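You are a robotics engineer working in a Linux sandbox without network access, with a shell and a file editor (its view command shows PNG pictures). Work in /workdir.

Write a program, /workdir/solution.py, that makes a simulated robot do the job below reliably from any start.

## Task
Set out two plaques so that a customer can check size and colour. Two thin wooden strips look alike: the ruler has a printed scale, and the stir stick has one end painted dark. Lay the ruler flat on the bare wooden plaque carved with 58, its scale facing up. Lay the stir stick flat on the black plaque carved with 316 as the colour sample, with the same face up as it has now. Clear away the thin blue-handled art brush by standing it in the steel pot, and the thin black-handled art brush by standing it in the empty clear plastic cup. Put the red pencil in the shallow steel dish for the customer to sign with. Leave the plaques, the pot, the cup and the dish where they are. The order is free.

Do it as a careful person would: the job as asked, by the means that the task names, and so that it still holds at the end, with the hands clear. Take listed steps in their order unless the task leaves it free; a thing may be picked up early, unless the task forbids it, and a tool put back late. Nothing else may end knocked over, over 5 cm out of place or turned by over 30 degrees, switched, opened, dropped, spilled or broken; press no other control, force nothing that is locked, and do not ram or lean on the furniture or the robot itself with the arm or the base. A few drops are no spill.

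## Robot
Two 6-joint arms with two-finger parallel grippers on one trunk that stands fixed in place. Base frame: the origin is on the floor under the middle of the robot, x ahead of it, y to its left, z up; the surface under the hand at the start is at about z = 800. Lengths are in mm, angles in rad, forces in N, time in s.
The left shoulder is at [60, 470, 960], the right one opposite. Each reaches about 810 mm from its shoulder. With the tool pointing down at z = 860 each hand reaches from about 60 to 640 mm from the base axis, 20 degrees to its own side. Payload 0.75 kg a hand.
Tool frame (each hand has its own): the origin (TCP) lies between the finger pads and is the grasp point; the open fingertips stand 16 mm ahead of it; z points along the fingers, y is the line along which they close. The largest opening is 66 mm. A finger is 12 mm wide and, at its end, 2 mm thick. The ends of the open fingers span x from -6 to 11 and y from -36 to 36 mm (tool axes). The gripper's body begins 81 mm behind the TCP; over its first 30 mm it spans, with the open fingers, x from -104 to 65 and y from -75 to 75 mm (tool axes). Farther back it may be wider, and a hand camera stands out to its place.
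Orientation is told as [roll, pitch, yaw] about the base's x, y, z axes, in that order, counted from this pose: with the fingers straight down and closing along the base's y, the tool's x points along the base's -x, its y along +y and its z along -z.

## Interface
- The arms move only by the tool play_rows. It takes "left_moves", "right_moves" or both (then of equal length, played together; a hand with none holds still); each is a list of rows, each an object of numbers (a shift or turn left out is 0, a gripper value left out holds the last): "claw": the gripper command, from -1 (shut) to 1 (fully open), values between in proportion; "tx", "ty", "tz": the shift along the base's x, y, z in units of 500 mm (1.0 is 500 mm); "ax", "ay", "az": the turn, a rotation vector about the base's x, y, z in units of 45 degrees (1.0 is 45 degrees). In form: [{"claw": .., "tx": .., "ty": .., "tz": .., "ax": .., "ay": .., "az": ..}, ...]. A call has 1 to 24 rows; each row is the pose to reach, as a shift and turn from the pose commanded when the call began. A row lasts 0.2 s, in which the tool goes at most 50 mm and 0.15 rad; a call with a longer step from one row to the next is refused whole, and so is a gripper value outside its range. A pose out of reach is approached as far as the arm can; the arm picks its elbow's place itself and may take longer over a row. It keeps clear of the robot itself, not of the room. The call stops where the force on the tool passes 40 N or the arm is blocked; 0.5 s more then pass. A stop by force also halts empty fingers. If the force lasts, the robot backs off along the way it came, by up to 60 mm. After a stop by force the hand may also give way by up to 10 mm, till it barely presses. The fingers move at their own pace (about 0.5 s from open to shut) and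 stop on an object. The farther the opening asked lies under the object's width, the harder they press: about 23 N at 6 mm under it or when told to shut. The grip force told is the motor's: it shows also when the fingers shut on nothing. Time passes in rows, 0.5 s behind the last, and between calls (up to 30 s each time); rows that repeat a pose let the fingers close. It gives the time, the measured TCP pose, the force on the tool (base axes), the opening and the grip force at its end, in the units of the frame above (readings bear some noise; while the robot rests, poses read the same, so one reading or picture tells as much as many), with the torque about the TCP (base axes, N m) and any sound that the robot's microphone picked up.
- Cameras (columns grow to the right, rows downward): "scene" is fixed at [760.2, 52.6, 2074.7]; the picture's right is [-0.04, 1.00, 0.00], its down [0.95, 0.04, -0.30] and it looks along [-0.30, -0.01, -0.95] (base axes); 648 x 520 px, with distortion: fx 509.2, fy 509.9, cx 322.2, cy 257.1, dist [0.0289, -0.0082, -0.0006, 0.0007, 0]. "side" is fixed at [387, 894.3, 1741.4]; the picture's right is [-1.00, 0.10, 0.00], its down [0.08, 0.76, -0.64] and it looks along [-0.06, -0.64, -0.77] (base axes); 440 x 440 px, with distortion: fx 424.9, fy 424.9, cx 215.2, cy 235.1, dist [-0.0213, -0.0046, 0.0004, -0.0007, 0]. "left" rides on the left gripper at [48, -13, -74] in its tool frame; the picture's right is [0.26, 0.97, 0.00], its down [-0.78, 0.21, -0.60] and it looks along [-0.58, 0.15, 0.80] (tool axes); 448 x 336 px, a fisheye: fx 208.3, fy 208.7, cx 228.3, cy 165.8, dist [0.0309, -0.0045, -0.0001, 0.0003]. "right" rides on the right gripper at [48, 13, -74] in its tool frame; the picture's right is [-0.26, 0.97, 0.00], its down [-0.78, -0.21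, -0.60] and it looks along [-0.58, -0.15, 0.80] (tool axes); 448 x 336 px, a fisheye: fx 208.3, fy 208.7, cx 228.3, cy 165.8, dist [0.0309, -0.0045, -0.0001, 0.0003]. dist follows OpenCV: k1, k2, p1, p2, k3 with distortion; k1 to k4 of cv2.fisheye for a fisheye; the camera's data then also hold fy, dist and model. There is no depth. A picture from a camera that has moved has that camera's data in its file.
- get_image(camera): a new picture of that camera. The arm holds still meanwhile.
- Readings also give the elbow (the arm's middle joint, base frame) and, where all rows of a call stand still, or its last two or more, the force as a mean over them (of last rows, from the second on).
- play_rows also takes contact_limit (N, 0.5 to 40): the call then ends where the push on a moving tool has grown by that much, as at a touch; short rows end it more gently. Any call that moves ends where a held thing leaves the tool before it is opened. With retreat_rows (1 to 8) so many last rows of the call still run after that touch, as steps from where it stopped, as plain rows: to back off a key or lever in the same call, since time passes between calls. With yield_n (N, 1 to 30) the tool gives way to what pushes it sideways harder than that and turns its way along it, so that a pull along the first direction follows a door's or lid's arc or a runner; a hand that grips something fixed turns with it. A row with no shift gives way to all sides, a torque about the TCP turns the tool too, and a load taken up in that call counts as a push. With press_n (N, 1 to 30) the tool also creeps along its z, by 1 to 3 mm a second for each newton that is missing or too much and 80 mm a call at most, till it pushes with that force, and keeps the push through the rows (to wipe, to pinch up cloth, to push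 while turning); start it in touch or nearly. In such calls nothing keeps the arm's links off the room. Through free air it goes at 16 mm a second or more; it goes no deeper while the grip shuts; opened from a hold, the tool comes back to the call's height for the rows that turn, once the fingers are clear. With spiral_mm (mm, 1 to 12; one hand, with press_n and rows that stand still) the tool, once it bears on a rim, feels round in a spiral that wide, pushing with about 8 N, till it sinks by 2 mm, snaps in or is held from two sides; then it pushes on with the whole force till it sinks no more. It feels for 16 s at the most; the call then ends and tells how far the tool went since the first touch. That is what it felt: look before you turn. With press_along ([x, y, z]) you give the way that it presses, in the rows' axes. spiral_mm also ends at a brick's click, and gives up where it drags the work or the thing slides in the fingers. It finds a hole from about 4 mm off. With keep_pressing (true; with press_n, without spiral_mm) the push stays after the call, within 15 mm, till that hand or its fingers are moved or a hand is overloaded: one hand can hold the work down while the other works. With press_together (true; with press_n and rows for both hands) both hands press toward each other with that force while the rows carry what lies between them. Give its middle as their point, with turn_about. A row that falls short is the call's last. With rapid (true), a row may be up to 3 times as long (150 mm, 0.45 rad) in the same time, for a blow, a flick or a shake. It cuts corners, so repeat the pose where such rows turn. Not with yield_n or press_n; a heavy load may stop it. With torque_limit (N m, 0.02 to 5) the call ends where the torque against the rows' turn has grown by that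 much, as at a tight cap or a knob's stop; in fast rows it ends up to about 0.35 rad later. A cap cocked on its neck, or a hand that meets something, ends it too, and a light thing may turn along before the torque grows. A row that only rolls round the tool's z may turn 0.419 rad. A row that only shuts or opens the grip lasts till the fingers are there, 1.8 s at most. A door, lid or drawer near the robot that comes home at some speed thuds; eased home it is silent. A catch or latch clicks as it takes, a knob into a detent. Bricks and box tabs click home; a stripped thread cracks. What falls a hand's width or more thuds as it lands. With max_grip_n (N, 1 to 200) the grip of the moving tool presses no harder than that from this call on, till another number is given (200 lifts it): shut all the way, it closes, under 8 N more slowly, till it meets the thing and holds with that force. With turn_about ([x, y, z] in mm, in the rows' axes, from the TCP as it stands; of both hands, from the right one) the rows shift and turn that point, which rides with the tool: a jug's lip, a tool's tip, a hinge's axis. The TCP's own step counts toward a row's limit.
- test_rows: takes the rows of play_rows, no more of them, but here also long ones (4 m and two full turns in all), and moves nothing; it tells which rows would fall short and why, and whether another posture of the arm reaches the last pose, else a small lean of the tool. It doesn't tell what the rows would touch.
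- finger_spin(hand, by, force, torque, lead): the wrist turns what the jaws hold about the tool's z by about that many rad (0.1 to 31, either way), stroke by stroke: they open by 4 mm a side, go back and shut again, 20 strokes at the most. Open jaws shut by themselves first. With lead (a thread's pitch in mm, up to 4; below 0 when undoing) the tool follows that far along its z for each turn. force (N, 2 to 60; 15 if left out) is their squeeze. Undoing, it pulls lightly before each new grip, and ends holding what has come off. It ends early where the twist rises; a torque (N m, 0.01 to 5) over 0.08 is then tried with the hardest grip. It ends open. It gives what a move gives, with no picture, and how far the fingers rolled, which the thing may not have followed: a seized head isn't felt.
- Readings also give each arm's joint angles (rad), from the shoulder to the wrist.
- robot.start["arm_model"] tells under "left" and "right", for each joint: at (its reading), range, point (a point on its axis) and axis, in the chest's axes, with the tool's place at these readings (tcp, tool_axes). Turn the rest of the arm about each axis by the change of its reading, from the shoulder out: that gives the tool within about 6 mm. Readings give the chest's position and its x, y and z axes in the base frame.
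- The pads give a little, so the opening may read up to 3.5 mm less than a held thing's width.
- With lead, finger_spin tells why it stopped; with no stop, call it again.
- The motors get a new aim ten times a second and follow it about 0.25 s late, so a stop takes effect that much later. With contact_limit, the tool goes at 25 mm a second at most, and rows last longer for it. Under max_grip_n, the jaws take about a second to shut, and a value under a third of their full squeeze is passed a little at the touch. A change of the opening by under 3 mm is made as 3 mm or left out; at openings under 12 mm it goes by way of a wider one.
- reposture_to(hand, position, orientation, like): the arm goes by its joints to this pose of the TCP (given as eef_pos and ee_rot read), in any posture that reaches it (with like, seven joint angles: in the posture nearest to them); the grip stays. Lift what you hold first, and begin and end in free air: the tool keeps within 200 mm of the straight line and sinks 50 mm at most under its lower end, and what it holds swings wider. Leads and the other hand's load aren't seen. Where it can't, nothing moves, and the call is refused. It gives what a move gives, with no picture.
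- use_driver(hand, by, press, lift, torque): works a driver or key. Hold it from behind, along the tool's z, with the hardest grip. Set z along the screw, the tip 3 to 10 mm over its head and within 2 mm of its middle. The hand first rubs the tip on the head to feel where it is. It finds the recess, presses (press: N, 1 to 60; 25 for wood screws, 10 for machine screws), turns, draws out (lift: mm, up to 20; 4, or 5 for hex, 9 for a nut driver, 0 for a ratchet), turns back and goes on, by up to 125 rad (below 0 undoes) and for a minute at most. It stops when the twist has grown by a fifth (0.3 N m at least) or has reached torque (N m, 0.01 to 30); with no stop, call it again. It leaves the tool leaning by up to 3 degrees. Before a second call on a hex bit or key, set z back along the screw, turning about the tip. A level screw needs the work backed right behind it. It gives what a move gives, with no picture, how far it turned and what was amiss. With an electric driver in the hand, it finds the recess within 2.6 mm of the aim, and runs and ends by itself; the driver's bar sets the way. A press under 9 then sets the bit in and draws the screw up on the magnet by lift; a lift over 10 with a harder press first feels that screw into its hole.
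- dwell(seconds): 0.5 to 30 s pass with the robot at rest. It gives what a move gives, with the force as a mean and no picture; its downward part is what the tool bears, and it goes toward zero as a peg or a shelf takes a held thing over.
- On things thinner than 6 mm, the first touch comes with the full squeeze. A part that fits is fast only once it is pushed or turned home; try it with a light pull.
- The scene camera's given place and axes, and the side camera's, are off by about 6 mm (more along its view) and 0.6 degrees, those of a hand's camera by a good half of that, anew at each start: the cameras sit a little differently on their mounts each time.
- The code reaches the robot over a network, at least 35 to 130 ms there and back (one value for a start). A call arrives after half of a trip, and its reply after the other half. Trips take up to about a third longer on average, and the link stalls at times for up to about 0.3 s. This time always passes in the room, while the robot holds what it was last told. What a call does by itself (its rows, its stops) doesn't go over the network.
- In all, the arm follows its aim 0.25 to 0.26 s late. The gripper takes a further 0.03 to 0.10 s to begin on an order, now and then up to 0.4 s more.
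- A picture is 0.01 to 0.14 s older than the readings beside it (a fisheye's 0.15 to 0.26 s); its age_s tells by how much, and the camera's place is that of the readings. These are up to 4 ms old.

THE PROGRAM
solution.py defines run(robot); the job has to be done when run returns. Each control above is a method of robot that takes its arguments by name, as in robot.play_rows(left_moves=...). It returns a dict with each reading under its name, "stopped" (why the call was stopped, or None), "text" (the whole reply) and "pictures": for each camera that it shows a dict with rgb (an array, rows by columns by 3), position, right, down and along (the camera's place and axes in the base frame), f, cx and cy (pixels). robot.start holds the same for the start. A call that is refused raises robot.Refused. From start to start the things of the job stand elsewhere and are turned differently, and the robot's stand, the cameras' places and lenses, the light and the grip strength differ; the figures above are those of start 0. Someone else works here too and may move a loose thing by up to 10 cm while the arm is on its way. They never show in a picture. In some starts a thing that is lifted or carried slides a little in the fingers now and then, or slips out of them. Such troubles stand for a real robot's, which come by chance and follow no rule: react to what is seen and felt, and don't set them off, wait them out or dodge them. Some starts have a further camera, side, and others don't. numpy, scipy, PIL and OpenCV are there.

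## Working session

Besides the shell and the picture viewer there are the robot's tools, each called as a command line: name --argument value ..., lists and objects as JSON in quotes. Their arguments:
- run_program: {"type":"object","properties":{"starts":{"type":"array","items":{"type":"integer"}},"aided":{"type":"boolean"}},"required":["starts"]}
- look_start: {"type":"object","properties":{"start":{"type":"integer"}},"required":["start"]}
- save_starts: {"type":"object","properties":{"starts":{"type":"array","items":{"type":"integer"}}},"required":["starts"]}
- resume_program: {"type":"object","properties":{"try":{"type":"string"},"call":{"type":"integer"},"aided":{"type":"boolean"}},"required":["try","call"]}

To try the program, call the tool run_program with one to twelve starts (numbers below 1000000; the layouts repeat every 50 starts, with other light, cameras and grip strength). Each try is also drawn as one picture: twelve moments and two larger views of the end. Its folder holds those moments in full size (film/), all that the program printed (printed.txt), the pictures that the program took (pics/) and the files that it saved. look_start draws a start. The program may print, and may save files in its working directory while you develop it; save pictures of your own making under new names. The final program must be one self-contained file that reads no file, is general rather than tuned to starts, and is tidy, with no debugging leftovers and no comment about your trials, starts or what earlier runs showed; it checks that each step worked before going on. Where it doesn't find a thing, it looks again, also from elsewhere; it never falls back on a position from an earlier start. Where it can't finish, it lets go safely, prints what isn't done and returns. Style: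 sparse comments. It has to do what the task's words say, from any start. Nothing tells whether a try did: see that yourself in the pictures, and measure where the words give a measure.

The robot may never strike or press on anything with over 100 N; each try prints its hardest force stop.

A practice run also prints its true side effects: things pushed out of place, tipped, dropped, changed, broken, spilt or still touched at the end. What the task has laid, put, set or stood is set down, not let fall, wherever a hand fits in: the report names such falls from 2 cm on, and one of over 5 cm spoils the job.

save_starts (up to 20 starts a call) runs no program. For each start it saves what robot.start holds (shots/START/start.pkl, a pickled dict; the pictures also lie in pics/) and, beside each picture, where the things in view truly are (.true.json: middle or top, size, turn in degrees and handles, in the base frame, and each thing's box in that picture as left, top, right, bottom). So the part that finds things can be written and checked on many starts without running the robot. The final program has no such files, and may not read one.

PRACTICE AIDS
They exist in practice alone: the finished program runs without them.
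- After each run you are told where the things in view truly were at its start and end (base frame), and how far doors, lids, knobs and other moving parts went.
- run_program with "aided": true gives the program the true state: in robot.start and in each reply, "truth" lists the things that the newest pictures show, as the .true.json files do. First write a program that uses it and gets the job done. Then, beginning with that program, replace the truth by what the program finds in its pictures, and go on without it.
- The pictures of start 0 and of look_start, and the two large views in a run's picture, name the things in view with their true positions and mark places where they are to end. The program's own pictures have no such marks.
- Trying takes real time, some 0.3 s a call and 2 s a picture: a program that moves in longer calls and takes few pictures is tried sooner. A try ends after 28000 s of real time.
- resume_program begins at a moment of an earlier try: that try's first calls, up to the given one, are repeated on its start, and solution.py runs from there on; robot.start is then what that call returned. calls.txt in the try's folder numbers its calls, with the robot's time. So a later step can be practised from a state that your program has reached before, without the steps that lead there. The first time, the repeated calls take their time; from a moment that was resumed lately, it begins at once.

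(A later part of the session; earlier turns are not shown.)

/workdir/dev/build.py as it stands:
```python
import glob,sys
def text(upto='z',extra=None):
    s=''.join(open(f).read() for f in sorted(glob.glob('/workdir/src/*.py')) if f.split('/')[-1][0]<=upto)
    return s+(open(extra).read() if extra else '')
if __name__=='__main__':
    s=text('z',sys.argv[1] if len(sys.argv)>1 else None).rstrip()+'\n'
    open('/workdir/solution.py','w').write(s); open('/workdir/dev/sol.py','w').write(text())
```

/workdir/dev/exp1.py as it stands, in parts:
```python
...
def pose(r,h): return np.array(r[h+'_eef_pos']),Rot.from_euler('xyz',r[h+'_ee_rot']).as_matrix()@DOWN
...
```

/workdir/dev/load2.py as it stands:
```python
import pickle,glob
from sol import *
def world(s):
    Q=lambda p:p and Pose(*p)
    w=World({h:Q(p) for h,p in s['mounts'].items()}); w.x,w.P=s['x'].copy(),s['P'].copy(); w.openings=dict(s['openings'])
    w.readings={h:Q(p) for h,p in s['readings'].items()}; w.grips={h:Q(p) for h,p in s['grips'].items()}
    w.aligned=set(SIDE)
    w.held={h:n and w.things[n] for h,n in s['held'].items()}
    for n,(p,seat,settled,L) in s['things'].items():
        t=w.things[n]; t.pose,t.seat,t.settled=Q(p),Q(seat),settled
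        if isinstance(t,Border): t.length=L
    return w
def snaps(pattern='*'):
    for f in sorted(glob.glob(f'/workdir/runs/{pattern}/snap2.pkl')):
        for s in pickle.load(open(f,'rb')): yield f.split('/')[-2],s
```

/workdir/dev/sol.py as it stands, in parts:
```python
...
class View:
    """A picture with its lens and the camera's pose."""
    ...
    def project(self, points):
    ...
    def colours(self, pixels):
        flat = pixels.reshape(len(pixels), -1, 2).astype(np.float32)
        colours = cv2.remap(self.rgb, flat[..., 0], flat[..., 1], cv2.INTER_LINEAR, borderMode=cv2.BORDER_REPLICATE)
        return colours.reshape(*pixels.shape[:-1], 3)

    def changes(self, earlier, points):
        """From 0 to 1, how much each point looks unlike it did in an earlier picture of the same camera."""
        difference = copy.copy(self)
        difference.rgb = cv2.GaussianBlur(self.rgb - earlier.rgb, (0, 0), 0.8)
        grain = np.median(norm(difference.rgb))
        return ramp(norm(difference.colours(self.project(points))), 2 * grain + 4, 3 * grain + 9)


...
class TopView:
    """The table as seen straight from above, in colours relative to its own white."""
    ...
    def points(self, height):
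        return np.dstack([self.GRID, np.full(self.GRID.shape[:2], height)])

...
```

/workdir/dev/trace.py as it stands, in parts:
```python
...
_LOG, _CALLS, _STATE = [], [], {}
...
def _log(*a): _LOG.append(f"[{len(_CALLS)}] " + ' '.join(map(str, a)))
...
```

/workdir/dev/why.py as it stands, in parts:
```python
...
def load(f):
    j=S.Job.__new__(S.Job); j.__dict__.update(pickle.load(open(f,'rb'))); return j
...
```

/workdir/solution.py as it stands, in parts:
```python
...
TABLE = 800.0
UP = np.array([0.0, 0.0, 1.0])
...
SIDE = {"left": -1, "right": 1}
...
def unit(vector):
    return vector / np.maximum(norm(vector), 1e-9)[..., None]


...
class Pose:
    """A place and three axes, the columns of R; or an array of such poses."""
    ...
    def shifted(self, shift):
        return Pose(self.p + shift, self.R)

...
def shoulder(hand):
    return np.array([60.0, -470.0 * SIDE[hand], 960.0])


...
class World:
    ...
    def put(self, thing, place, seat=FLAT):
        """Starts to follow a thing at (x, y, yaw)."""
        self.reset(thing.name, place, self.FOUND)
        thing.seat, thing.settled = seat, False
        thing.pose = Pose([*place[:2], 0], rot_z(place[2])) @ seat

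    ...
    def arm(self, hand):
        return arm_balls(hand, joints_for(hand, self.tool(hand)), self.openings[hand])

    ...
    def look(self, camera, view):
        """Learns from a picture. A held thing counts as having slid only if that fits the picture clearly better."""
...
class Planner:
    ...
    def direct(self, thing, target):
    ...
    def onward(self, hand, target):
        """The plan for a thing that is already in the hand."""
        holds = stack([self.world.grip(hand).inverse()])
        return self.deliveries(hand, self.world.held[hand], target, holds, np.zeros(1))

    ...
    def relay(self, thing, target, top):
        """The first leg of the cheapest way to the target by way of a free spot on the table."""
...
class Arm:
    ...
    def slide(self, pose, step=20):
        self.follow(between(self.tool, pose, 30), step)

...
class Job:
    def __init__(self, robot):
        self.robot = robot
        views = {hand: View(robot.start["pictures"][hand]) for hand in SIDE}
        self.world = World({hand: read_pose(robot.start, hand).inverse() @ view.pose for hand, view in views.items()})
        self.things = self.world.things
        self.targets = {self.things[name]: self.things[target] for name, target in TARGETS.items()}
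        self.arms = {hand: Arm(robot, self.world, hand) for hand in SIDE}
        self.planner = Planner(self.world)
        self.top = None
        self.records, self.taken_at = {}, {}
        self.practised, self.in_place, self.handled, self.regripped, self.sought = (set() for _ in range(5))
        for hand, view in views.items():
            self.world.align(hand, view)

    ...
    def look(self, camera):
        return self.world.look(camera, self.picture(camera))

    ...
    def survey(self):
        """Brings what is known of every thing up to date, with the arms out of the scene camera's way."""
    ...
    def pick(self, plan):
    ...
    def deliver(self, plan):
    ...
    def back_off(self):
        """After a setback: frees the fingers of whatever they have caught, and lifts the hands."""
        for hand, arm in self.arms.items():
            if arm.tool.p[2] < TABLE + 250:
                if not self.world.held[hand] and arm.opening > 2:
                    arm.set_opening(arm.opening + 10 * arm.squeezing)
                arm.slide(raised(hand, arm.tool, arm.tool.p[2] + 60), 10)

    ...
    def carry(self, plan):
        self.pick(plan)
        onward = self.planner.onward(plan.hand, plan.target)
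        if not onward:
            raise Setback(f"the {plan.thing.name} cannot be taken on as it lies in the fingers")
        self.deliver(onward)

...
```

```bash
cd /workdir; sed -n 140,236p src/a_geometry.py; cat runs/058_start5027/printed.txt; ls runs/058_start5027/pics | grep png | tr '\n' ' '
```

```text
    def shows(self, pixels, margin=4):
        size = np.array(self.rgb.shape[1::-1])
        inside = ((pixels > margin) & (pixels < size - 1 - margin)).all(-1)
        if self.fisheye:
            inside &= np.linalg.norm(pixels - self.middle, axis=-1) < size[0] / 2 - margin
        return inside

    def colours(self, pixels):
        flat = pixels.reshape(len(pixels), -1, 2).astype(np.float32)
        colours = cv2.remap(self.rgb, flat[..., 0], flat[..., 1], cv2.INTER_LINEAR, borderMode=cv2.BORDER_REPLICATE)
        return colours.reshape(*pixels.shape[:-1], 3)

    def changes(self, earlier, points):
        """From 0 to 1, how much each point looks unlike it did in an earlier picture of the same camera."""
        difference = copy.copy(self)
        difference.rgb = cv2.GaussianBlur(self.rgb - earlier.rgb, (0, 0), 0.8)
        grain = np.median(norm(difference.rgb))
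        return ramp(norm(difference.colours(self.project(points))), 2 * grain + 4, 3 * grain + 9)


# ---------------------------------------------------------------- the arms' kinematics and shape

UPPER_ARM, FOREARM, HAND, BEND = 305.9, 300.0, 199.7, 0.1974
LOWEST, HIGHEST = np.array([[-2.0, -1.5, 0.62, -2.0, 0.4, -2.8], [2.0, 1.12, 2.95, 2.0, 2.08, 2.8]])
JOINT_ENDS = np.array([[-3.0, -1.75, 0.1, -3.0, -1.75, -3.0], [3.0, 1.19, 3.05, 3.0, 2.15, 3.0]])
FINGERTIP = np.array([3.7, 0, 16.3])


def other(hand):
    return "left" if hand == "right" else "right"


def shoulder(hand):
    return np.array([60.0, -470.0 * SIDE[hand], 960.0])


def skeleton(hand, joints):
    """The elbow, the wrist and the tool's pose."""
    q, side = np.moveaxis(joints, -1, 0), SIDE[hand]
    fore = rot_z(side * q[0]) @ rot_y(q[1] + q[2])
    elbow = shoulder(hand) + UPPER_ARM * (rot_z(side * q[0]) @ rot_y(q[1] + BEND))[..., 2]
    wrist = elbow + FOREARM * fore[..., 2]
    R = fore @ rot_z(side * q[3]) @ rot_y(q[4]) @ rot_z(side * q[5])
    return elbow, wrist, Pose(wrist + HAND * R[..., 2], R)


def tool_at(hand, joints):
    return skeleton(hand, joints)[2]


def joints_for(hand, tool):
    """The joint angles for a tool pose; the arm is stretched out toward one that is too far."""
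    wrist, side = tool.p - HAND * tool.R[..., 2] - shoulder(hand), SIDE[hand]
    bend = np.arccos(np.clip((dots(wrist, wrist) - UPPER_ARM ** 2 - FOREARM ** 2) / (2 * UPPER_ARM * FOREARM), -1, 1))
    lean = (np.arctan2(norm(wrist[..., :2]), wrist[..., 2])
            - np.arctan2(FOREARM * np.sin(bend), UPPER_ARM + FOREARM * np.cos(bend)))
    heading = np.arctan2(wrist[..., 1], wrist[..., 0])
    M = rot_y(-lean - bend) @ rot_z(-heading) @ tool.R
    return vectors(side * heading, lean - BEND, bend + BEND, side * np.arctan2(M[..., 1, 2], M[..., 0, 2]),
                   np.arccos(np.clip(M[..., 2, 2], -1, 1)), side * np.arctan2(M[..., 2, 1], -M[..., 2, 0]))


def strain(joints):
    """What a posture costs; infinite outside the range in which the arm works well."""
    elbow, twist, wrist, roll = np.moveaxis(joints, -1, 0)[2:]
    beyond = np.maximum([(1.15 - elbow) / 0.25, (0.85 - elbow) / 0.05, np.abs(twist) / 1.5,
                         (0.8 - wrist) / 0.25, (np.abs(roll) - 2.4) / 0.3], 0)
    return np.where(((joints > LOWEST) & (joints < HIGHEST)).all(-1), (beyond ** 2).sum(0), np.inf)


def gripper_balls(opening):
    """Balls (x, y, z, radius) that cover the gripper, in the tool frame."""
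    finger = np.array([[0, 1.4, 15, 1.4], [3.7, 1.4, 15, 1.4], [7.4, 1.4, 15, 1.4], [-1, 3, 8, 3], [7, 3, 8, 3],
                       [-2.5, 5, -2, 5], [7, 5, -2, 5], [-4, 8, -15, 8], [7, 8, -15, 8], [-5, 14, -32, 14],
                       [8, 14, -32, 14], [-8, 20, -58, 21], [8, 20, -58, 21], [8, 38, -58, 20]])
    finger[:, 1] += opening / 2
    body = [[0, y, -100, 27] for y in (-54, -27, 0, 27, 54)] + [
        [45, -14, -88, 24], [45, 14, -88, 24], [42, 0, -122, 28], [-50, 0, -116, 30], [-80, -10, -106, 28],
        [-80, 10, -106, 28], [0, 0, -130, 42], [0, 0, -165, 42]]
    return np.vstack([finger, finger * [1, -1, 1, 1], body])


def arm_balls(hand, joints, opening):
    """The middles and radii of balls that cover the gripper and the forearm."""
    elbow, wrist, tool = skeleton(hand, joints)
    balls = gripper_balls(opening)
    fore = wrist[..., None, :] + np.linspace(0, 1, 9)[:, None] * (elbow - wrist)[..., None, :]
    return np.concatenate([tool.place(balls[:, :3]), fore], -2), np.r_[balls[:, 3], [42] * 9]


def first_hit(eye, rays, middles, radii):
    """How far each ray runs before it meets one of the balls."""
    along = rays @ (middles - eye).T
    hit = (dots(middles - eye, middles - eye) - along ** 2 < radii ** 2) & (along > 0)
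    return np.where(hit, along, np.inf).min(1)


Trying again: the ruler is not where it was.
Trying again: the ruler slipped out of the fingers.
Trying again: the ruler slipped out of the fingers.
Trying again: the fingers did not get hold of the ruler.
Trying again: the ruler is not where it was.
Trying again: the fingers did not get hold of the ruler.
Trying again: the ruler is not where it was.
Trying again: the ruler is not where it was.
Trying again: the ruler is not where it was.
Not done: the ruler is not in its place at the bare plaque.
000_left.png 000_right.png 000_scene.png 000_side.png 004_scene.png 008_right.png 010_right.png 014_right.png 020_scene.png 024_right.png 027_right.png 033_right.png 041_scene.png 044_right.png 048_right.png 051_right.png 058_right.png 063_scene.png 067_left.png 069_left.png 074_left.png 081_left.png 084_left.png 085_scene.png 096_scene.png 098_left.png 102_left.png 109_left.png 113_left.png 115_left.png 116_scene.png 118_left.png 119_scene.png 126_scene.png 128_left.png 132_left.png 139_left.png 144_left.png 146_left.png 147_scene.png 149_left.png 150_scene.png 158_scene.png 160_right.png 163_right.png 170_right.png 173_right.png 176_right.png 177_scene.png 180_right.png 181_scene.png 187_scene.png 190_right.png 194_right.png 204_scene.png 206_right.png 210_scene.png 213_right.png 216_right.png 225_scene.png 228_right.png 234_scene.png 237_right.png 243_scene.png 246_right.png 250_right.png 256_scene.png 
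```

```bash
cd /workdir; python - <<'E'
import cv2, numpy as np
def L(p): return cv2.imread(p)
r='runs/058_start5034/pics/'
a=[L(r+n) for n in ['004_scene.png','048_scene.png']]
b=[L(r+n) for n in ['052_right.png','055_right.png','064_right.png']]
top=np.hstack(a); bot=np.hstack(b)
W=max(top.shape[1],bot.shape[1])
pad=lambda i:cv2.copyMakeBorder(i,0,0,0,W-i.shape[1],cv2.BORDER_CONSTANT)
cv2.imwrite('view/a.png',np.vstack([pad(top),pad(bot)]))
E
```

```text
(no output)
```

View /workdir/view/a.png

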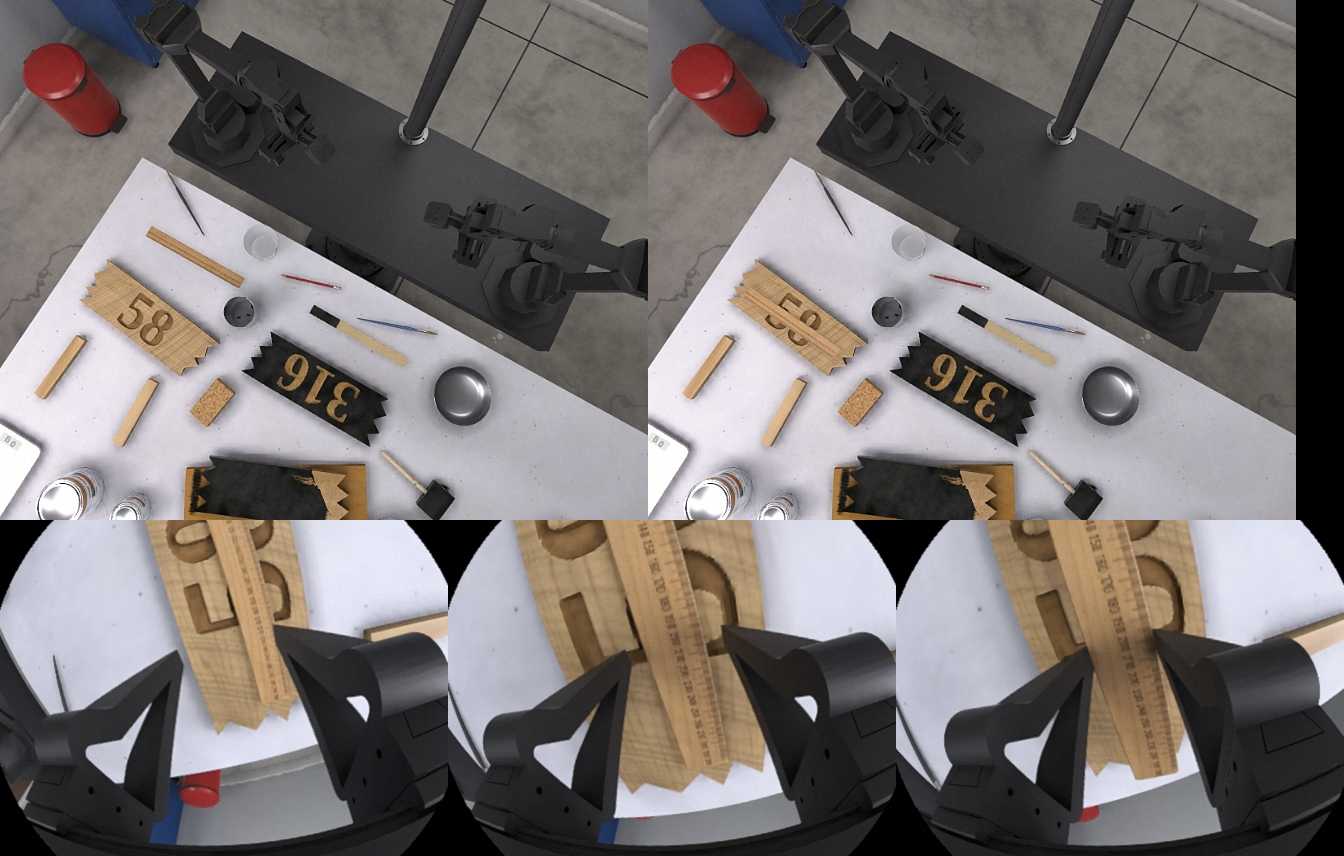

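```bash
cd /workdir; python - <<'E'
import cv2, numpy as np
def L(p): return cv2.imread(p)
def hue(i):
    f=cv2.GaussianBlur(i.astype(np.float32),(0,0),0.8)
    b,g,r=cv2.split(f)
    h=np.log(r+5)*0.55-np.log(g+5)+0.45*np.log(b+5)
    return cv2.cvtColor(np.clip(128+h*1500,0,255).astype(np.uint8),cv2.COLOR_GRAY2BGR)
r='runs/058_start5027/pics/'
a=[L(r+n) for n in ['041_scene.png','063_scene.png']]
b=[L(r+n) for n in ['190_right.png','194_right.png','206_right.png']]
top=np.hstack(a+[hue(a[1])]); bot=np.hstack(b+[hue(b[0])])
W=max(top.shape[1],bot.shape[1])
pad=lambda i:cv2.copyMakeBorder(i,0,0,0,W-i.shape[1],cv2.BORDER_CONSTANT)
cv2.imwrite('view/a.png',np.vstack([pad(top),pad(bot)]))
E
```

```text
(no output)
```

View /workdir/view/a.png

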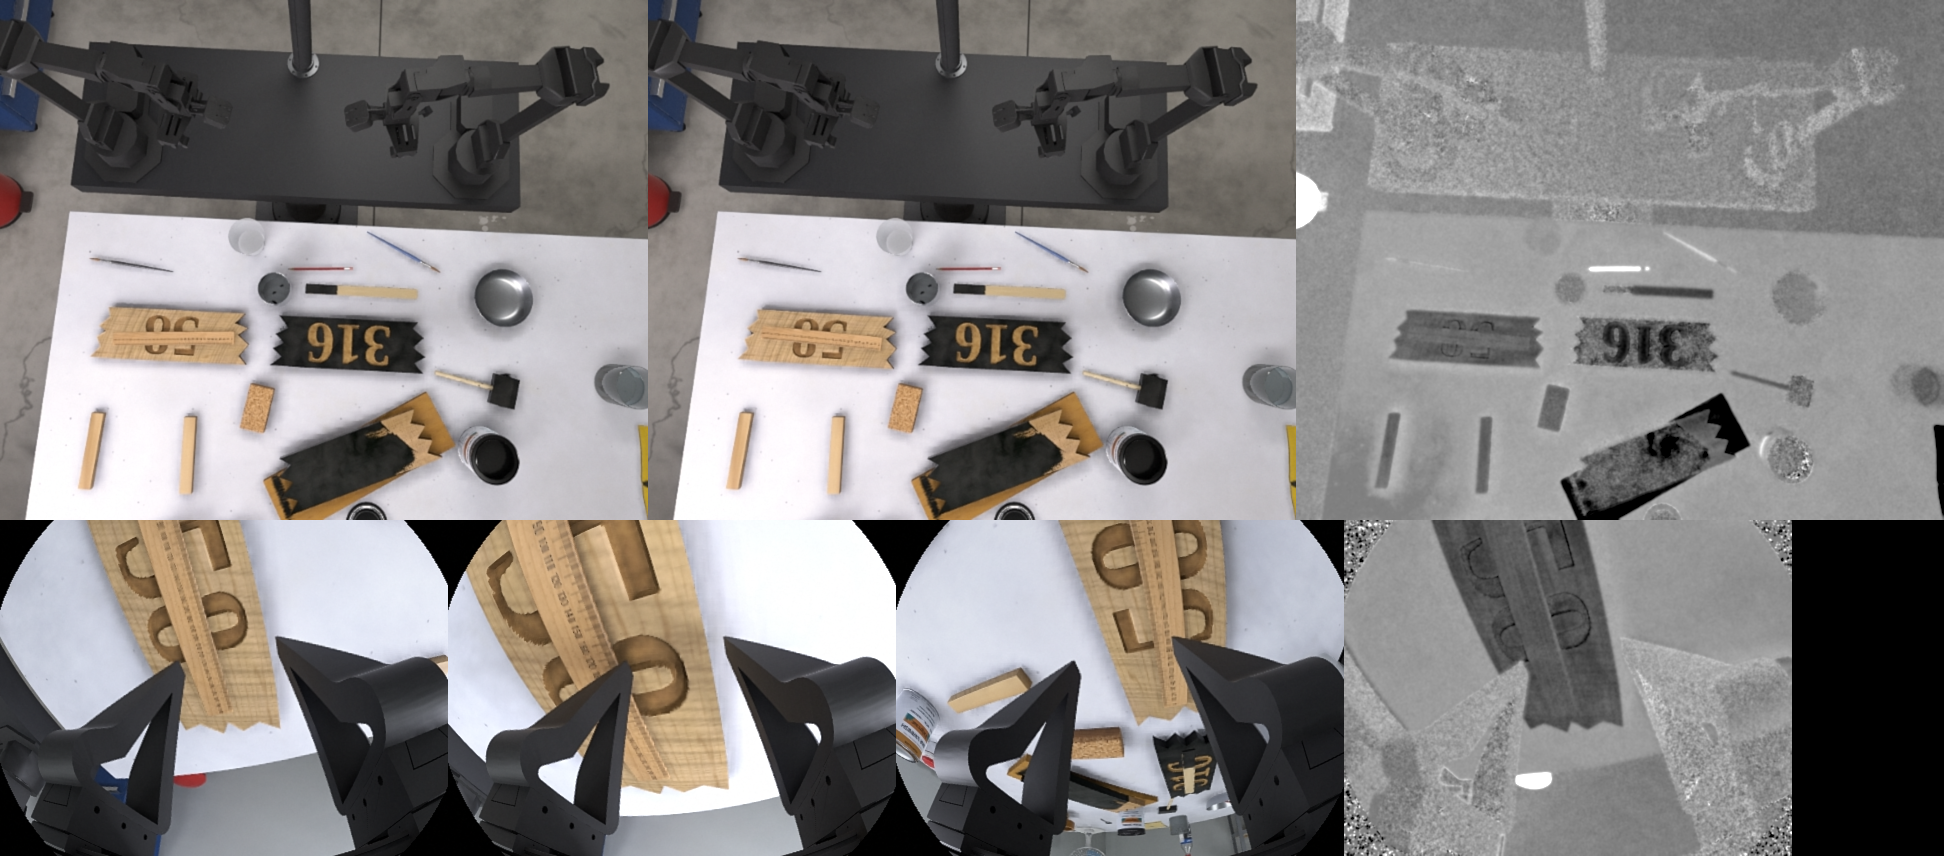

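```bash
cd /workdir/dev; export OMP_NUM_THREADS=1; cat ../runs/058_start5027/pics/063_scene.json | head -c 700; echo; cat onpl.py | head -50; ls; cat > chg.py <<'E'
import json, cv2, numpy as np, sys
from sol import *
def V(p):
    d=json.load(open(p+'.json')); d['rgb']=cv2.imread(p+'.png')[...,::-1].copy(); return View(d)
r='../runs/058_start5027/pics/'
e=V(r+'020_scene'); out=[]
for n in ['041','063','187','210']:
    v=V(r+n+'_scene'); t=TopView(v)
    P=t.points(819)
    c=v.changes(e,P); col=v.colours(v.project(P))
    sl=(slice(90,210),slice(40,260))
    out.append(np.vstack([col[sl][...,::-1].astype(np.uint8),cv2.cvtColor((c[sl]*255).astype(np.uint8),cv2.COLOR_GRAY2BGR)]))
cv2.imwrite('../view/a.png',cv2.resize(np.hstack(out),None,fx=2,fy=2,interpolation=cv2.INTER_CUBIC))
E
python chg.py
```

```text
{"position": [538.0, 85.4, 2058.0], "right": [-0.0577, 0.9983, 0.0], "down": [0.9834, 0.0569, -0.1725], "along": [-0.1722, -0.01, -0.985], "f": 475.2, "cx": 322.2, "cy": 257.1, "fy": 475.9, "dist": [0.0289, -0.0082, -0.0006, 0.0007, 0], "model": "radial", "age_s": 0.085}
from load2 import *
np.set_printoptions(linewidth=200,precision=1,suppress=True)
S={s['call']:s for r,s in snaps('017_start69')}
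s=S[39]; w=world(s); now=w.true_view('scene',View(s['pic'])); earlier=View(S[22]['pic']); t=w.things['ruler']; P=w.things['bare plaque']
print('true',np.array([610,-346])-[610,-350],'plaque',P.pose.p)
poses=P.pose@P.resting_poses(t); b=t.balls()[0][4:]
sh=now.changes(earlier,poses.place(b*[1,.6,1])).mean(-1); i=sh.argmax(); print(sh[i],poses[i].p-P.pose.p,np.degrees(poses[i].yaw))
for k in (1.5,1.7):
    out=now.changes(earlier,poses.place(b*[1,k,1])).mean(-1); i=(sh-out).argmax(); print(k,sh[i],out[i],poses[i].p-P.pose.p,np.degrees(poses[i].yaw))
top=TopView(now); im=np.hstack([np.repeat(now.changes(earlier,top.points(821))[...,None],3,-1),np.clip(top.level(821)[0]/255,0,1)[...,::-1]][::-1][k][150:220,80:300] for k in range(2)) if 0 else np.vstack([np.repeat(now.changes(earlier,top.points(821))[...,None],3,-1)[150:225,80:300],np.clip(top.level(821)[0]/255,0,1)[150:225,80:300,::-1]])
cv2.imwrite('../view/h.png',cv2.resize((im*255).astype(np.uint8),None,fx=4,fy=4))
for c in (42,47,54,57):
    s=S[c]
    for dx in (-6,-3,0,3,6):
        w=world(s); t=w.things['ruler']; P=w.things['bare plaque']; w.put(t,[P.pose.p[0]+dx,P.pose.p[1]+4,np.radians(88)],t.seat)
        r=w.look('right',View(s['pic'])); print(c,dx,f"{r['ruler'].found:.0f}/{r['ruler'].expected:.0f}",t.pose.p-P.pose.p,np.degrees(t.pose.yaw).round(1))
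al.py
al2.py
boot.pkl
boot.py
build.py
c1.py
c2.py
c3.py
c4.py
ch.py
ed.py
ends.py
ev.py
exp1.py
exp10.py
exp2.py
exp3.py
exp4.py
exp5.py
exp6.py
exp7.py
exp8.py
exp9.py
faces.py
faces2.py
faces3.py
faces_s.py
fing.py
fing2.py
firsts.pkl
firsts.py
fit2.py
fitpost.py
fleck.py
fleck10.py
fleck2.py
fleck3.py
fleck4.py
fleck5.py
fleck6.py
fleck7.py
fleck8.py
fleck9.py
flipexp.py
fr.py
fz.py
gr.py
grab.py
held.py
held2.py
hy.py
inplace.py
laststate.py
lo.py
lo2.py
load2.py
lying.py
m.py
margins.py
mc.py
mc2.py
mont.py
moves.py
mv.py
mv2.py
mv3.py
occl.py
ok.py
onpl.py
onpl2.py
onpl3.py
ortho.py
pcrop.py
pdir.py
pdir2.py
pert.py
pert2.py
piv.py
piv2.py
piv3.py
plat.py
post.pkl
post2.pkl
ppat.py
prof.py
replay.py
resume.py
sagr.py
sfaces.py
shapes.py
shapes2.py
slips.py
slips2.py
snap.py
snap2.py
sol.py
src_old
sshow.py
sshow2.py
t2.py
t3.py
te.py
tplan.py
tr.py
trace.py
truth.py
tsearch.py
tturn.py
tw.py
tw2.py
tw3.py
v1.py
v2.py
v9.py
way.py
why.py
```

View /workdir/view/a.png

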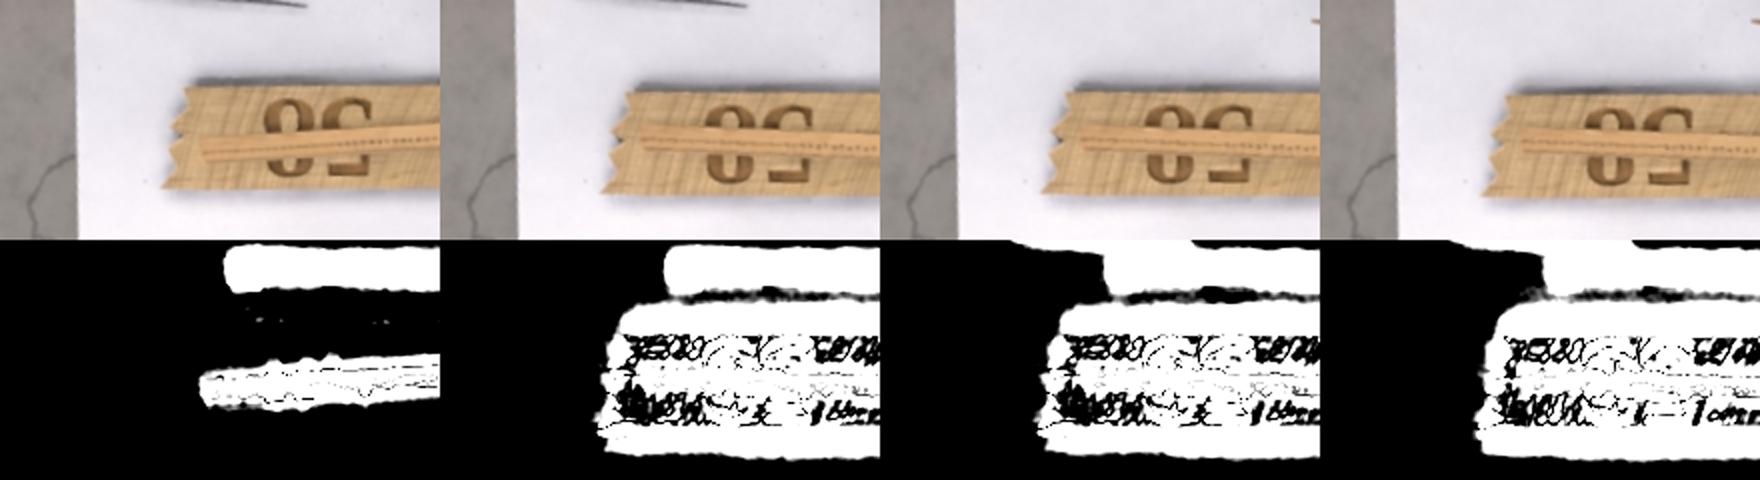

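```bash
cd /workdir/dev; export OMP_NUM_THREADS=1
cat > relayexp_body.py <<'E'

# experiment: resume with the ruler on its plaque (place from truth), take it up and lay it anew
VARIANT = '@V@'
_run2 = run
def _work(j):
    r = j.robot
    t, P = j.things['ruler'], j.things['bare plaque']
    def locate():
        j.records.clear(); j.survey()
        T = _STATE['r'].get('truth') or r.get_image(camera='scene')['truth']
        x = [x for x in T if x['name'] == 'ruler'][0]; _log('TRUTH', x)
        if x['centre'][2] > 815:
            j.world.put(t, [*x['centre'][:2], np.radians(x['yaw'])], Pose((TABLE + 19) * UP, np.eye(3)))
    for attempt in range(4):
        try:
            locate()
            if VARIANT == 'table':
                if t.pose.p[2] > 815 and not _STATE.get('moved'):
                    j.carry(j.planner.relay(t, P, j.top)); _STATE['moved'] = True
                    locate()
                j.carry(j.planner.direct(t, P))
            else:
                plan = j.planner.direct(t, P); arm = j.arms[plan.hand]
                j.pick(plan)
                here = arm.tool
                if VARIANT == 'aside':
                    arm.slide(here.shifted(-90 * unit(here.p - shoulder(plan.hand) * [1, 1, 0] - here.p * UP)), 20)
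                if VARIANT == 'high':
                    arm.slide(here.shifted(45 * UP), 20)
                j.look(plan.hand)
                j.deliver(j.planner.onward(plan.hand, P))
            break
        except Setback as s:
            print(s); j.back_off()
Job.work = _work
def run(robot):
    pics = dict(robot.start.get('pictures') or {})
    for h in SIDE:
        if h not in pics: pics[h] = robot.get_image(camera=h)['pictures'][h]
    class Q:
        Refused = robot.Refused
        start = {**robot.start, **robot.dwell(seconds=0.5), 'pictures': pics}
        def __getattr__(s, n): return getattr(robot, n)
    _run2(Q())
E
mk(){ (cat trace.py; sed "s/@V@/$1/" relayexp_body.py) > relayexp.py; python build.py relayexp.py; }
mk table; tail -5 ../solution.py
```

```text
    class Q:
        Refused = robot.Refused
        start = {**robot.start, **robot.dwell(seconds=0.5), 'pictures': pics}
        def __getattr__(s, n): return getattr(robot, n)
    _run2(Q())
```

resume_program --try "058_start5034" --call 38 --aided true

```text
start 5034: the program ran to its end; ended at 153 s after 49 calls; force stops 0; side effects: ruler was dropped, not set down; ruler was let fall 5 cm into its place; picture: runs/059_start5034/film.png
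truly, at the start (base frame, mm): ruler middle [420.0, -370.0, 801.0], turned -90.0 degrees; bare plaque middle [632.0, -386.0, 809.0], turned 84.0 degrees; stir stick middle [387.0, 143.0, 802.0], turned -90.0 degrees; black plaque middle [560.0, 111.0, 809.0], turned -90.0 degrees; art brush middle [312.0, 224.0, 805.0], turned 108.0 degrees; brush pot middle [489.0, -161.0, 852.0], turned 178.0 degrees; art brush middle [298.0, -478.0, 805.0], turned -120.0 degrees; mixing cup middle [300.0, -211.0, 843.0], turned 137.0 degrees; pencil middle [320.0, -44.0, 804.0], turned -74.0 degrees; steel parts dish middle [392.0, 451.0, 820.0], turned -166.0 degrees
truly, at the end (base frame, mm): ruler middle [633.0, -394.0, 821.0], turned -96.0 degrees; bare plaque middle [634.0, -387.0, 809.0], turned 84.0 degrees; stir stick middle [387.0, 143.0, 802.0], turned -90.0 degrees; black plaque middle [560.0, 111.0, 809.0], turned -90.0 degrees; art brush middle [312.0, 224.0, 805.0], turned 108.0 degrees; brush pot middle [489.0, -161.0, 852.0], turned 178.0 degrees; art brush middle [298.0, -478.0, 805.0], turned -120.0 degrees; mixing cup middle [300.0, -211.0, 843.0], turned 137.0 degrees; pencil middle [320.0, -44.0, 804.0], turned -74.0 degrees; steel parts dish middle [392.0, 451.0, 820.0], turned -166.0 degrees
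truly, parts that move: right table drawer slides from 0 (shut) to 320 (open) mm: 0 at the start, 0 to 0 on the way, 0 at the end; kitchen scale tare button slides from 0 (shut) to 2 (open) mm: -0 at the start, -0 to -0 on the way, -0 at the end
Not done: the ruler is not in its place at the bare plaque.
Not done: the stir stick is not in its place at the black plaque.
Not done: the pencil is not in its place at the dish.
Not done: the blue brush is not in its place at the pot.
Not done: the black brush is not in its place at the cup.
```

```bash
cd /workdir/runs/059_start5034; grep -v ' move\|press' log.txt | cut -c1-220; grep -n 'move' log.txt | cut -c1-120 | head -40
```

```text
[0] ALIGN left False [0.7 2.8 8.9]
[0] ALIGN right True [-3.1 -3.1  2.8]
[1] look scene  
[1] FOUND {'bare plaque': [0.93, 630.42, -401.97, 1.47], 'black plaque': [0.95, 554.24, 99.66, 1.57], 'ruler': [0.68, 387.45, 127.55, 1.57], 'stir stick': [0.99, 384.99, 132.51, 4.71], 'pencil': [1.0, 318.78, -56.57, 5.0
[1] FOUND dish [0.9, 390.0, 437.5, 0.0]
[1] FOUND pot [0.95, 490.0, -172.5, 0.0]
[1] FOUND cup [0.9, 297.5, -225.0, 0.0]
[1] look scene barepla:51/51 blackbr:35/35 e:9/9 blackpl:54/54 bluebru:39/39 e:9/9 cup:35/42 dish:39/41 nearedg:70/70 pencil:25/25 e:6/6 pot:20/22 ruler:29/59 e:5/10 sideedg:32/32 stirsti:28/28 e:4/4 
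[1] SURVEY ruler [-260.  513.] stir st [ -1. -12.] bare pl [ -2. -16.] black p [ -2. -11.] blue br [ -1. -12.] black b [ -2. -13.] pencil [ -1. -13.] pot [ -1. -11.] cup [ -1. -12.] dish [ -2. -13.] shares
[1] TRUTH {'name': 'ruler', 'centre': [642.0, -389.0, 821.0], 'size': [312.0, 34.0, 3.0], 'yaw': -94.0, 'tilt': 0, 'foot_top_z': [819.0, 824.0]}
[1] PICK ruler>table right cost 21 spot 45 pitch -7 lean 0.00 flip 0 goal [0. 0. 2.] carry
[4] look right barepla:54/54 blackbr:26/29 e:0/3 fingers:35/40 nearedg:16/16 ruler:41/52 sideedg:16/16  dr [ 0.7 -4.9  5.3][-4.6 -0.8 -0.5]
[6] look right barepla:52/52 blackbr:23/23 e:3/3 fingers:35/40 nearedg:9/9 ruler:49/57 sideedg:19/19  dr [-1.   1.4  0.8][-0.2  0.1 -0.1]
[9] look right barepla:24/24 blackbr:2/2 fingers:30/40 ruler:60/63 sideedg:21/21  dr [0.5 0.3 0.7][ 0.  -0.1 -0.1]
[9] RULER OVERTURNED False
[11]  touched [1.9 1.3 7.7]
[12]  jaws 0 -> 32.9 33.3 [ 637.8 -442.2  843. ] 
[14] look right barepla:30/30 blackbr:20/20 e:3/3 nearedg:1/1 ruler:38/55 e:5/5 sideedg:14/14  dr [-0.1  0.3 -0.3][-0.1  0.1 -0.1] grip [ 0.7 -0.3  0.1][ 5.4 -1.6  0.7] est-true [-1.9 -3.3 -2.8] tilt 2/1 yaw -94/-94.0
[14] DELIVER ruler>table right cost 0 spot 45 pitch -9 lean 0.10 flip 0 goal [0. 0. 2.] carry
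[16] look right barepla:13/13 blackbr:41/41 e:3/3 nearedg:6/6 ruler:55/59 e:4/5 sideedg:13/13  dr [-0.4 -2.9  1.4][ 0.2 -0.2  0.1] grip [-2.9 -0.4  0.4][ 6.8 -0.6  1.3] est-true [-2.4 -8.5 -3. ] tilt -1/5 yaw -90/-91.0
[18] SEAT ruler 800.0 [0. 0. 0.]
[19]  jaws 45 -> 44.6 0.0 [ 470.3 -486.9  826.5] 
[23] look scene barepla:51/51 blackbr:35/35 e:9/9 blackpl:54/54 bluebru:39/39 e:9/9 cup:36/42 dish:38/41 nearedg:70/70 pencil:25/25 e:6/6 pot:19/22 ruler:57/57 e:10/10 sideedg:32/32 stirsti:56/56 e:8/8 
[23] SURVEY ruler [-2. -8.] stir st [ -1. -11.] bare pl [ -4. -16.] black p [ -2. -11.] blue br [ -1. -12.] black b [-1. -9.] pencil [ -0. -11.] pot [-2. -9.] cup [ -0. -10.] dish [ -1. -13.] shares
[23] TRUTH {'name': 'ruler', 'centre': [472.0, -432.0, 801.0], 'size': [312.0, 34.0, 3.0], 'yaw': -91.0, 'tilt': 0, 'foot_top_z': [800.0, 803.0]}
[23] PICK ruler>bare plaque right cost 1 spot 0 pitch 0 lean 0.00 flip 0 goal [ 0.  10.  24.4] carry
[26] look right barepla:19/19 blackbr:35/35 e:3/3 fingers:34/40 nearedg:15/15 ruler:76/76 e:5/5 sideedg:18/18  dr [ 0.7 -2.2  1. ][ 0.2  0.1 -0.3]
[30] look right barepla:8/8 blackbr:23/23 e:3/3 fingers:35/40 nearedg:3/3 ruler:72/72 e:5/5 sideedg:21/21  dr [-1.2 -1.2  1.2][ 0.1 -0.   0. ]
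[30] RULER OVERTURNED False
[32]  touched [0.9 1.3 7.6]
[33]  jaws 0 -> 32.9 33.3 [ 467.7 -441.6  823.8] 
[35] look right barepla:13/13 blackbr:27/27 e:3/3 nearedg:8/8 ruler:65/68 sideedg:8/8  dr [-0.2 -0.2 -0.3][ 0. -0. -0.] grip [-1.9 -0.2  1.1][ 6.8  0.2 -0. ] est-true [ -3.  -10.1  -2. ] tilt -0/0 yaw -90/-91.0
[35] DELIVER ruler>bare plaque right cost 0 spot -4 pitch 0 lean 0.12 flip 0 goal [ 0.   0.  24.4] carry
[37] look right barepla:31/31 ruler:65/68 sideedg:9/9  dr [-1.4 -0.5 -0.9][-0.3  0.3 -0.1] grip [-2.9 -0.2  1.4][6.5 0.1 0.1] est-true [-2.1 -9.  -1.8] tilt 0/13 yaw -96/-96.0
[38] look scene barepla:32/32 blackbr:27/28 e:5/6 blackpl:54/54 bluebru:39/39 e:9/9 cup:36/42 dish:39/41 nearedg:65/66 pencil:25/25 e:6/6 pot:19/22 sideedg:30/30 stirsti:56/56 e:8/8 
[41]  jaws 45 -> 44.8 0.6 [ 627.2 -400.8  847.6] 
[43]  jaws 44.8 -> 44.8 0.0 [ 616.5 -399.5  897.1] 
[46] cpu 13.298937979000002
12:[3]  move r  [ 581. -440. 1020.] err [-2.  -2.1  3. ] [-0.4 -0.1  0.2] F [-25.9, 0.4, -10.1] o 50.0 t 87.2
14:[5]  move r  [ 615. -441.  935.] err [-0.2 -2.4  1.5] [-0.3 -0.1  0.2] F [-7.4, 0.4, 2.5] o 50.0 t 89.1
16:[7]  move r  [ 637. -442.  870.] err [ 1.3  0.3 -0.8] [-0.2 -0.1  0. ] F [-20.6, 0.6, 0.9] o 50.0 t 91.3
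17:[8]  move r  [ 637. -442.  846.] err [-0.8  0.5 -1.5] [ 0.2  0.2 -0.3] F [4.4, 1.4, 4.7] o 50.0 t 92.5
20:[10]  move r  [ 636. -443.  837.] err [2.  1.2 6.1] [ 0.  -0.4 -0.2] F [18.8, -0.1, 14.2] o 50.4 t 94.1
25:[13]  move r  [ 638. -442.  878.] err [-0.6 -1.7 -0.8] [-0.2  0.5  0.1] F [2.6, 0.7, -8.8] o 32.9 t 99.1
28:[15]  move r  [ 470. -491.  861.] err [-0.8  3.4  0.8] [ 0.1  0.2 -0. ] F [15.9, -1.7, -4.4] o 32.9 t 102.4
30:[17]  move r  [ 470. -487.  841.] err [ 1.1 -0.4  1. ] [-0.1 -0.4  0.1] F [0.8, -1.7, 6.4] o 32.9 t 104.0
31:[18]  move r  [ 470. -487.  827.] err [ 0.  -0.1 -0.3] [-0.2 -0.2  0.1] F [1.3, -0.7, 5.5] o 32.9 t 105.0
34:[20]  move r  [ 464. -494.  876.] err [ 1.   0.  -1.7] [-0.2  0.3 -0.1] F [0.8, 0.7, -10.0] o 44.8 t 108.6
35:[22]  move r  [ 105. -225. 1100.] err [ 2.6 -2.  -0.9] [-0.3  0.2 -0.3] F [1.6, 3.2, -6.4] o 65.7 t 115.1
40:[25]  move r  [ 470. -444.  916.] err [-2.   1.3  1.2] [-0.2 -0.   0.3] F [-12.6, -0.3, 0.6] o 49.8 t 122.0
42:[27]  move r  [ 469. -442.  851.] err [ 0.8 -1.5 -0.2] [-0.1 -0.2 -0.4] F [1.9, 0.3, 6.5] o 49.8 t 124.2
43:[28]  move r  [ 469. -442.  827.] err [ 0.6  1.3 -0.3] [-0.1  0.2  0.5] F [2.3, -1.3, 6.3] o 49.8 t 125.5
44:[29]  move r  [ 469. -442.  827.] err [ 0.  -1.2 -1.2] [ 0.1 -0.  -0.2] F [15.6, 2.2, -6.7] o 49.8 t 126.5
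47:[31]  move r  [ 468. -443.  818.] err [1.1 1.3 6.1] [-0.  -0.9 -0.1] F [-6.6, -2.3, 12.3] o 49.8 t 128.6
52:[34]  move r  [ 468. -442.  859.] err [ 1.   0.9 -0.2] [-0.2  0.2 -0.3] F [1.3, -1.2, -10.3] o 32.9 t 133.4
55:[36]  move r  [ 627. -402.  884.] err [ 1.7 -0.4  0.7] [-0.   0.   0.2] F [-22.1, -3.2, -1.3] o 32.9 t 136.0
58:[39]  move r  [ 627. -401.  863.] err [-1.8  1.1 -0.5] [-0.2 -0.2  0.2] F [3.1, -0.5, 5.2] o 32.9 t 137.9
59:[40]  move r  [ 627. -401.  849.] err [ 0.  -0.1 -0.3] [-0.1 -0.1 -0.4] F [2.7, 0.8, 5.6] o 32.9 t 138.9
61:[42]  move r  [ 615. -399.  896.] err [ 1.4 -0.1  0.8] [ 0.  -0.2  0.1] F [22.5, 1.9, -3.3] o 44.8 t 142.5
63:[44]  move r  [ 617. -400.  957.] err [1.  1.9 0.4] [ 0.1 -0.1  0. ] F [0.3, 0.3, -7.7] o 44.8 t 146.3
64:[46]  move r  [ 105. -225. 1100.] err [ 0.4 -1.5 -1.7] [-0.   0.3  0.2] F [3.7, 11.2, 7.0] o 65.9 t 152.8
```

```bash
cd /workdir/dev; export OMP_NUM_THREADS=1
cat > nothing.py <<'E'

def run(robot):
    robot.dwell(seconds=1)
E
python build.py nothing.py; sed -n 18,26p ../runs/059_start5034/calls.txt; sed -n 55,66p ../runs/059_start5034/calls.txt
```

```text
18 30.3 s play_rows
19 33.1 s play_rows
20 38.6 s play_rows
21 39.4 s play_rows
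22 39.5 s get_image
23 45.9 s play_rows
24 46.7 s play_rows
25 46.8 s get_image
26 48.9 s play_rows
55 99.2 s get_image
56 102.4 s play_rows
57 102.5 s get_image
58 104.0 s play_rows
59 105.0 s play_rows
60 106.4 s play_rows
61 108.6 s play_rows
62 114.1 s play_rows
63 115.1 s play_rows
64 115.2 s get_image
65 121.2 s play_rows
66 122.0 s play_rows
```

resume_program --try "059_start5034" --call 64

```text
start 5034: the program ran to its end; ended at 117 s after 1 calls; force stops 0; side effects: none; picture: runs/060_start5034/film.png
truly, at the start (base frame, mm): ruler middle [420.0, -370.0, 801.0], turned -90.0 degrees; bare plaque middle [632.0, -386.0, 809.0], turned 84.0 degrees; stir stick middle [387.0, 143.0, 802.0], turned -90.0 degrees; black plaque middle [560.0, 111.0, 809.0], turned -90.0 degrees; art brush middle [312.0, 224.0, 805.0], turned 108.0 degrees; brush pot middle [489.0, -161.0, 852.0], turned 178.0 degrees; art brush middle [298.0, -478.0, 805.0], turned -120.0 degrees; mixing cup middle [300.0, -211.0, 843.0], turned 137.0 degrees; pencil middle [320.0, -44.0, 804.0], turned -74.0 degrees; steel parts dish middle [392.0, 451.0, 820.0], turned -166.0 degrees
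truly, at the end (base frame, mm): ruler middle [472.0, -432.0, 801.0], turned -91.0 degrees; bare plaque middle [634.0, -386.0, 809.0], turned 84.0 degrees; stir stick middle [387.0, 143.0, 802.0], turned -90.0 degrees; black plaque middle [560.0, 111.0, 809.0], turned -90.0 degrees; art brush middle [312.0, 224.0, 805.0], turned 108.0 degrees; brush pot middle [489.0, -161.0, 852.0], turned 178.0 degrees; art brush middle [298.0, -478.0, 805.0], turned -120.0 degrees; mixing cup middle [300.0, -211.0, 843.0], turned 137.0 degrees; pencil middle [320.0, -44.0, 804.0], turned -74.0 degrees; steel parts dish middle [392.0, 451.0, 820.0], turned -166.0 degrees
truly, parts that move: right table drawer slides from 0 (shut) to 320 (open) mm: 0 at the start, 0 to 0 on the way, 0 at the end; kitchen scale tare button slides from 0 (shut) to 2 (open) mm: -0 at the start, -0 to -0 on the way, -0 at the end
```

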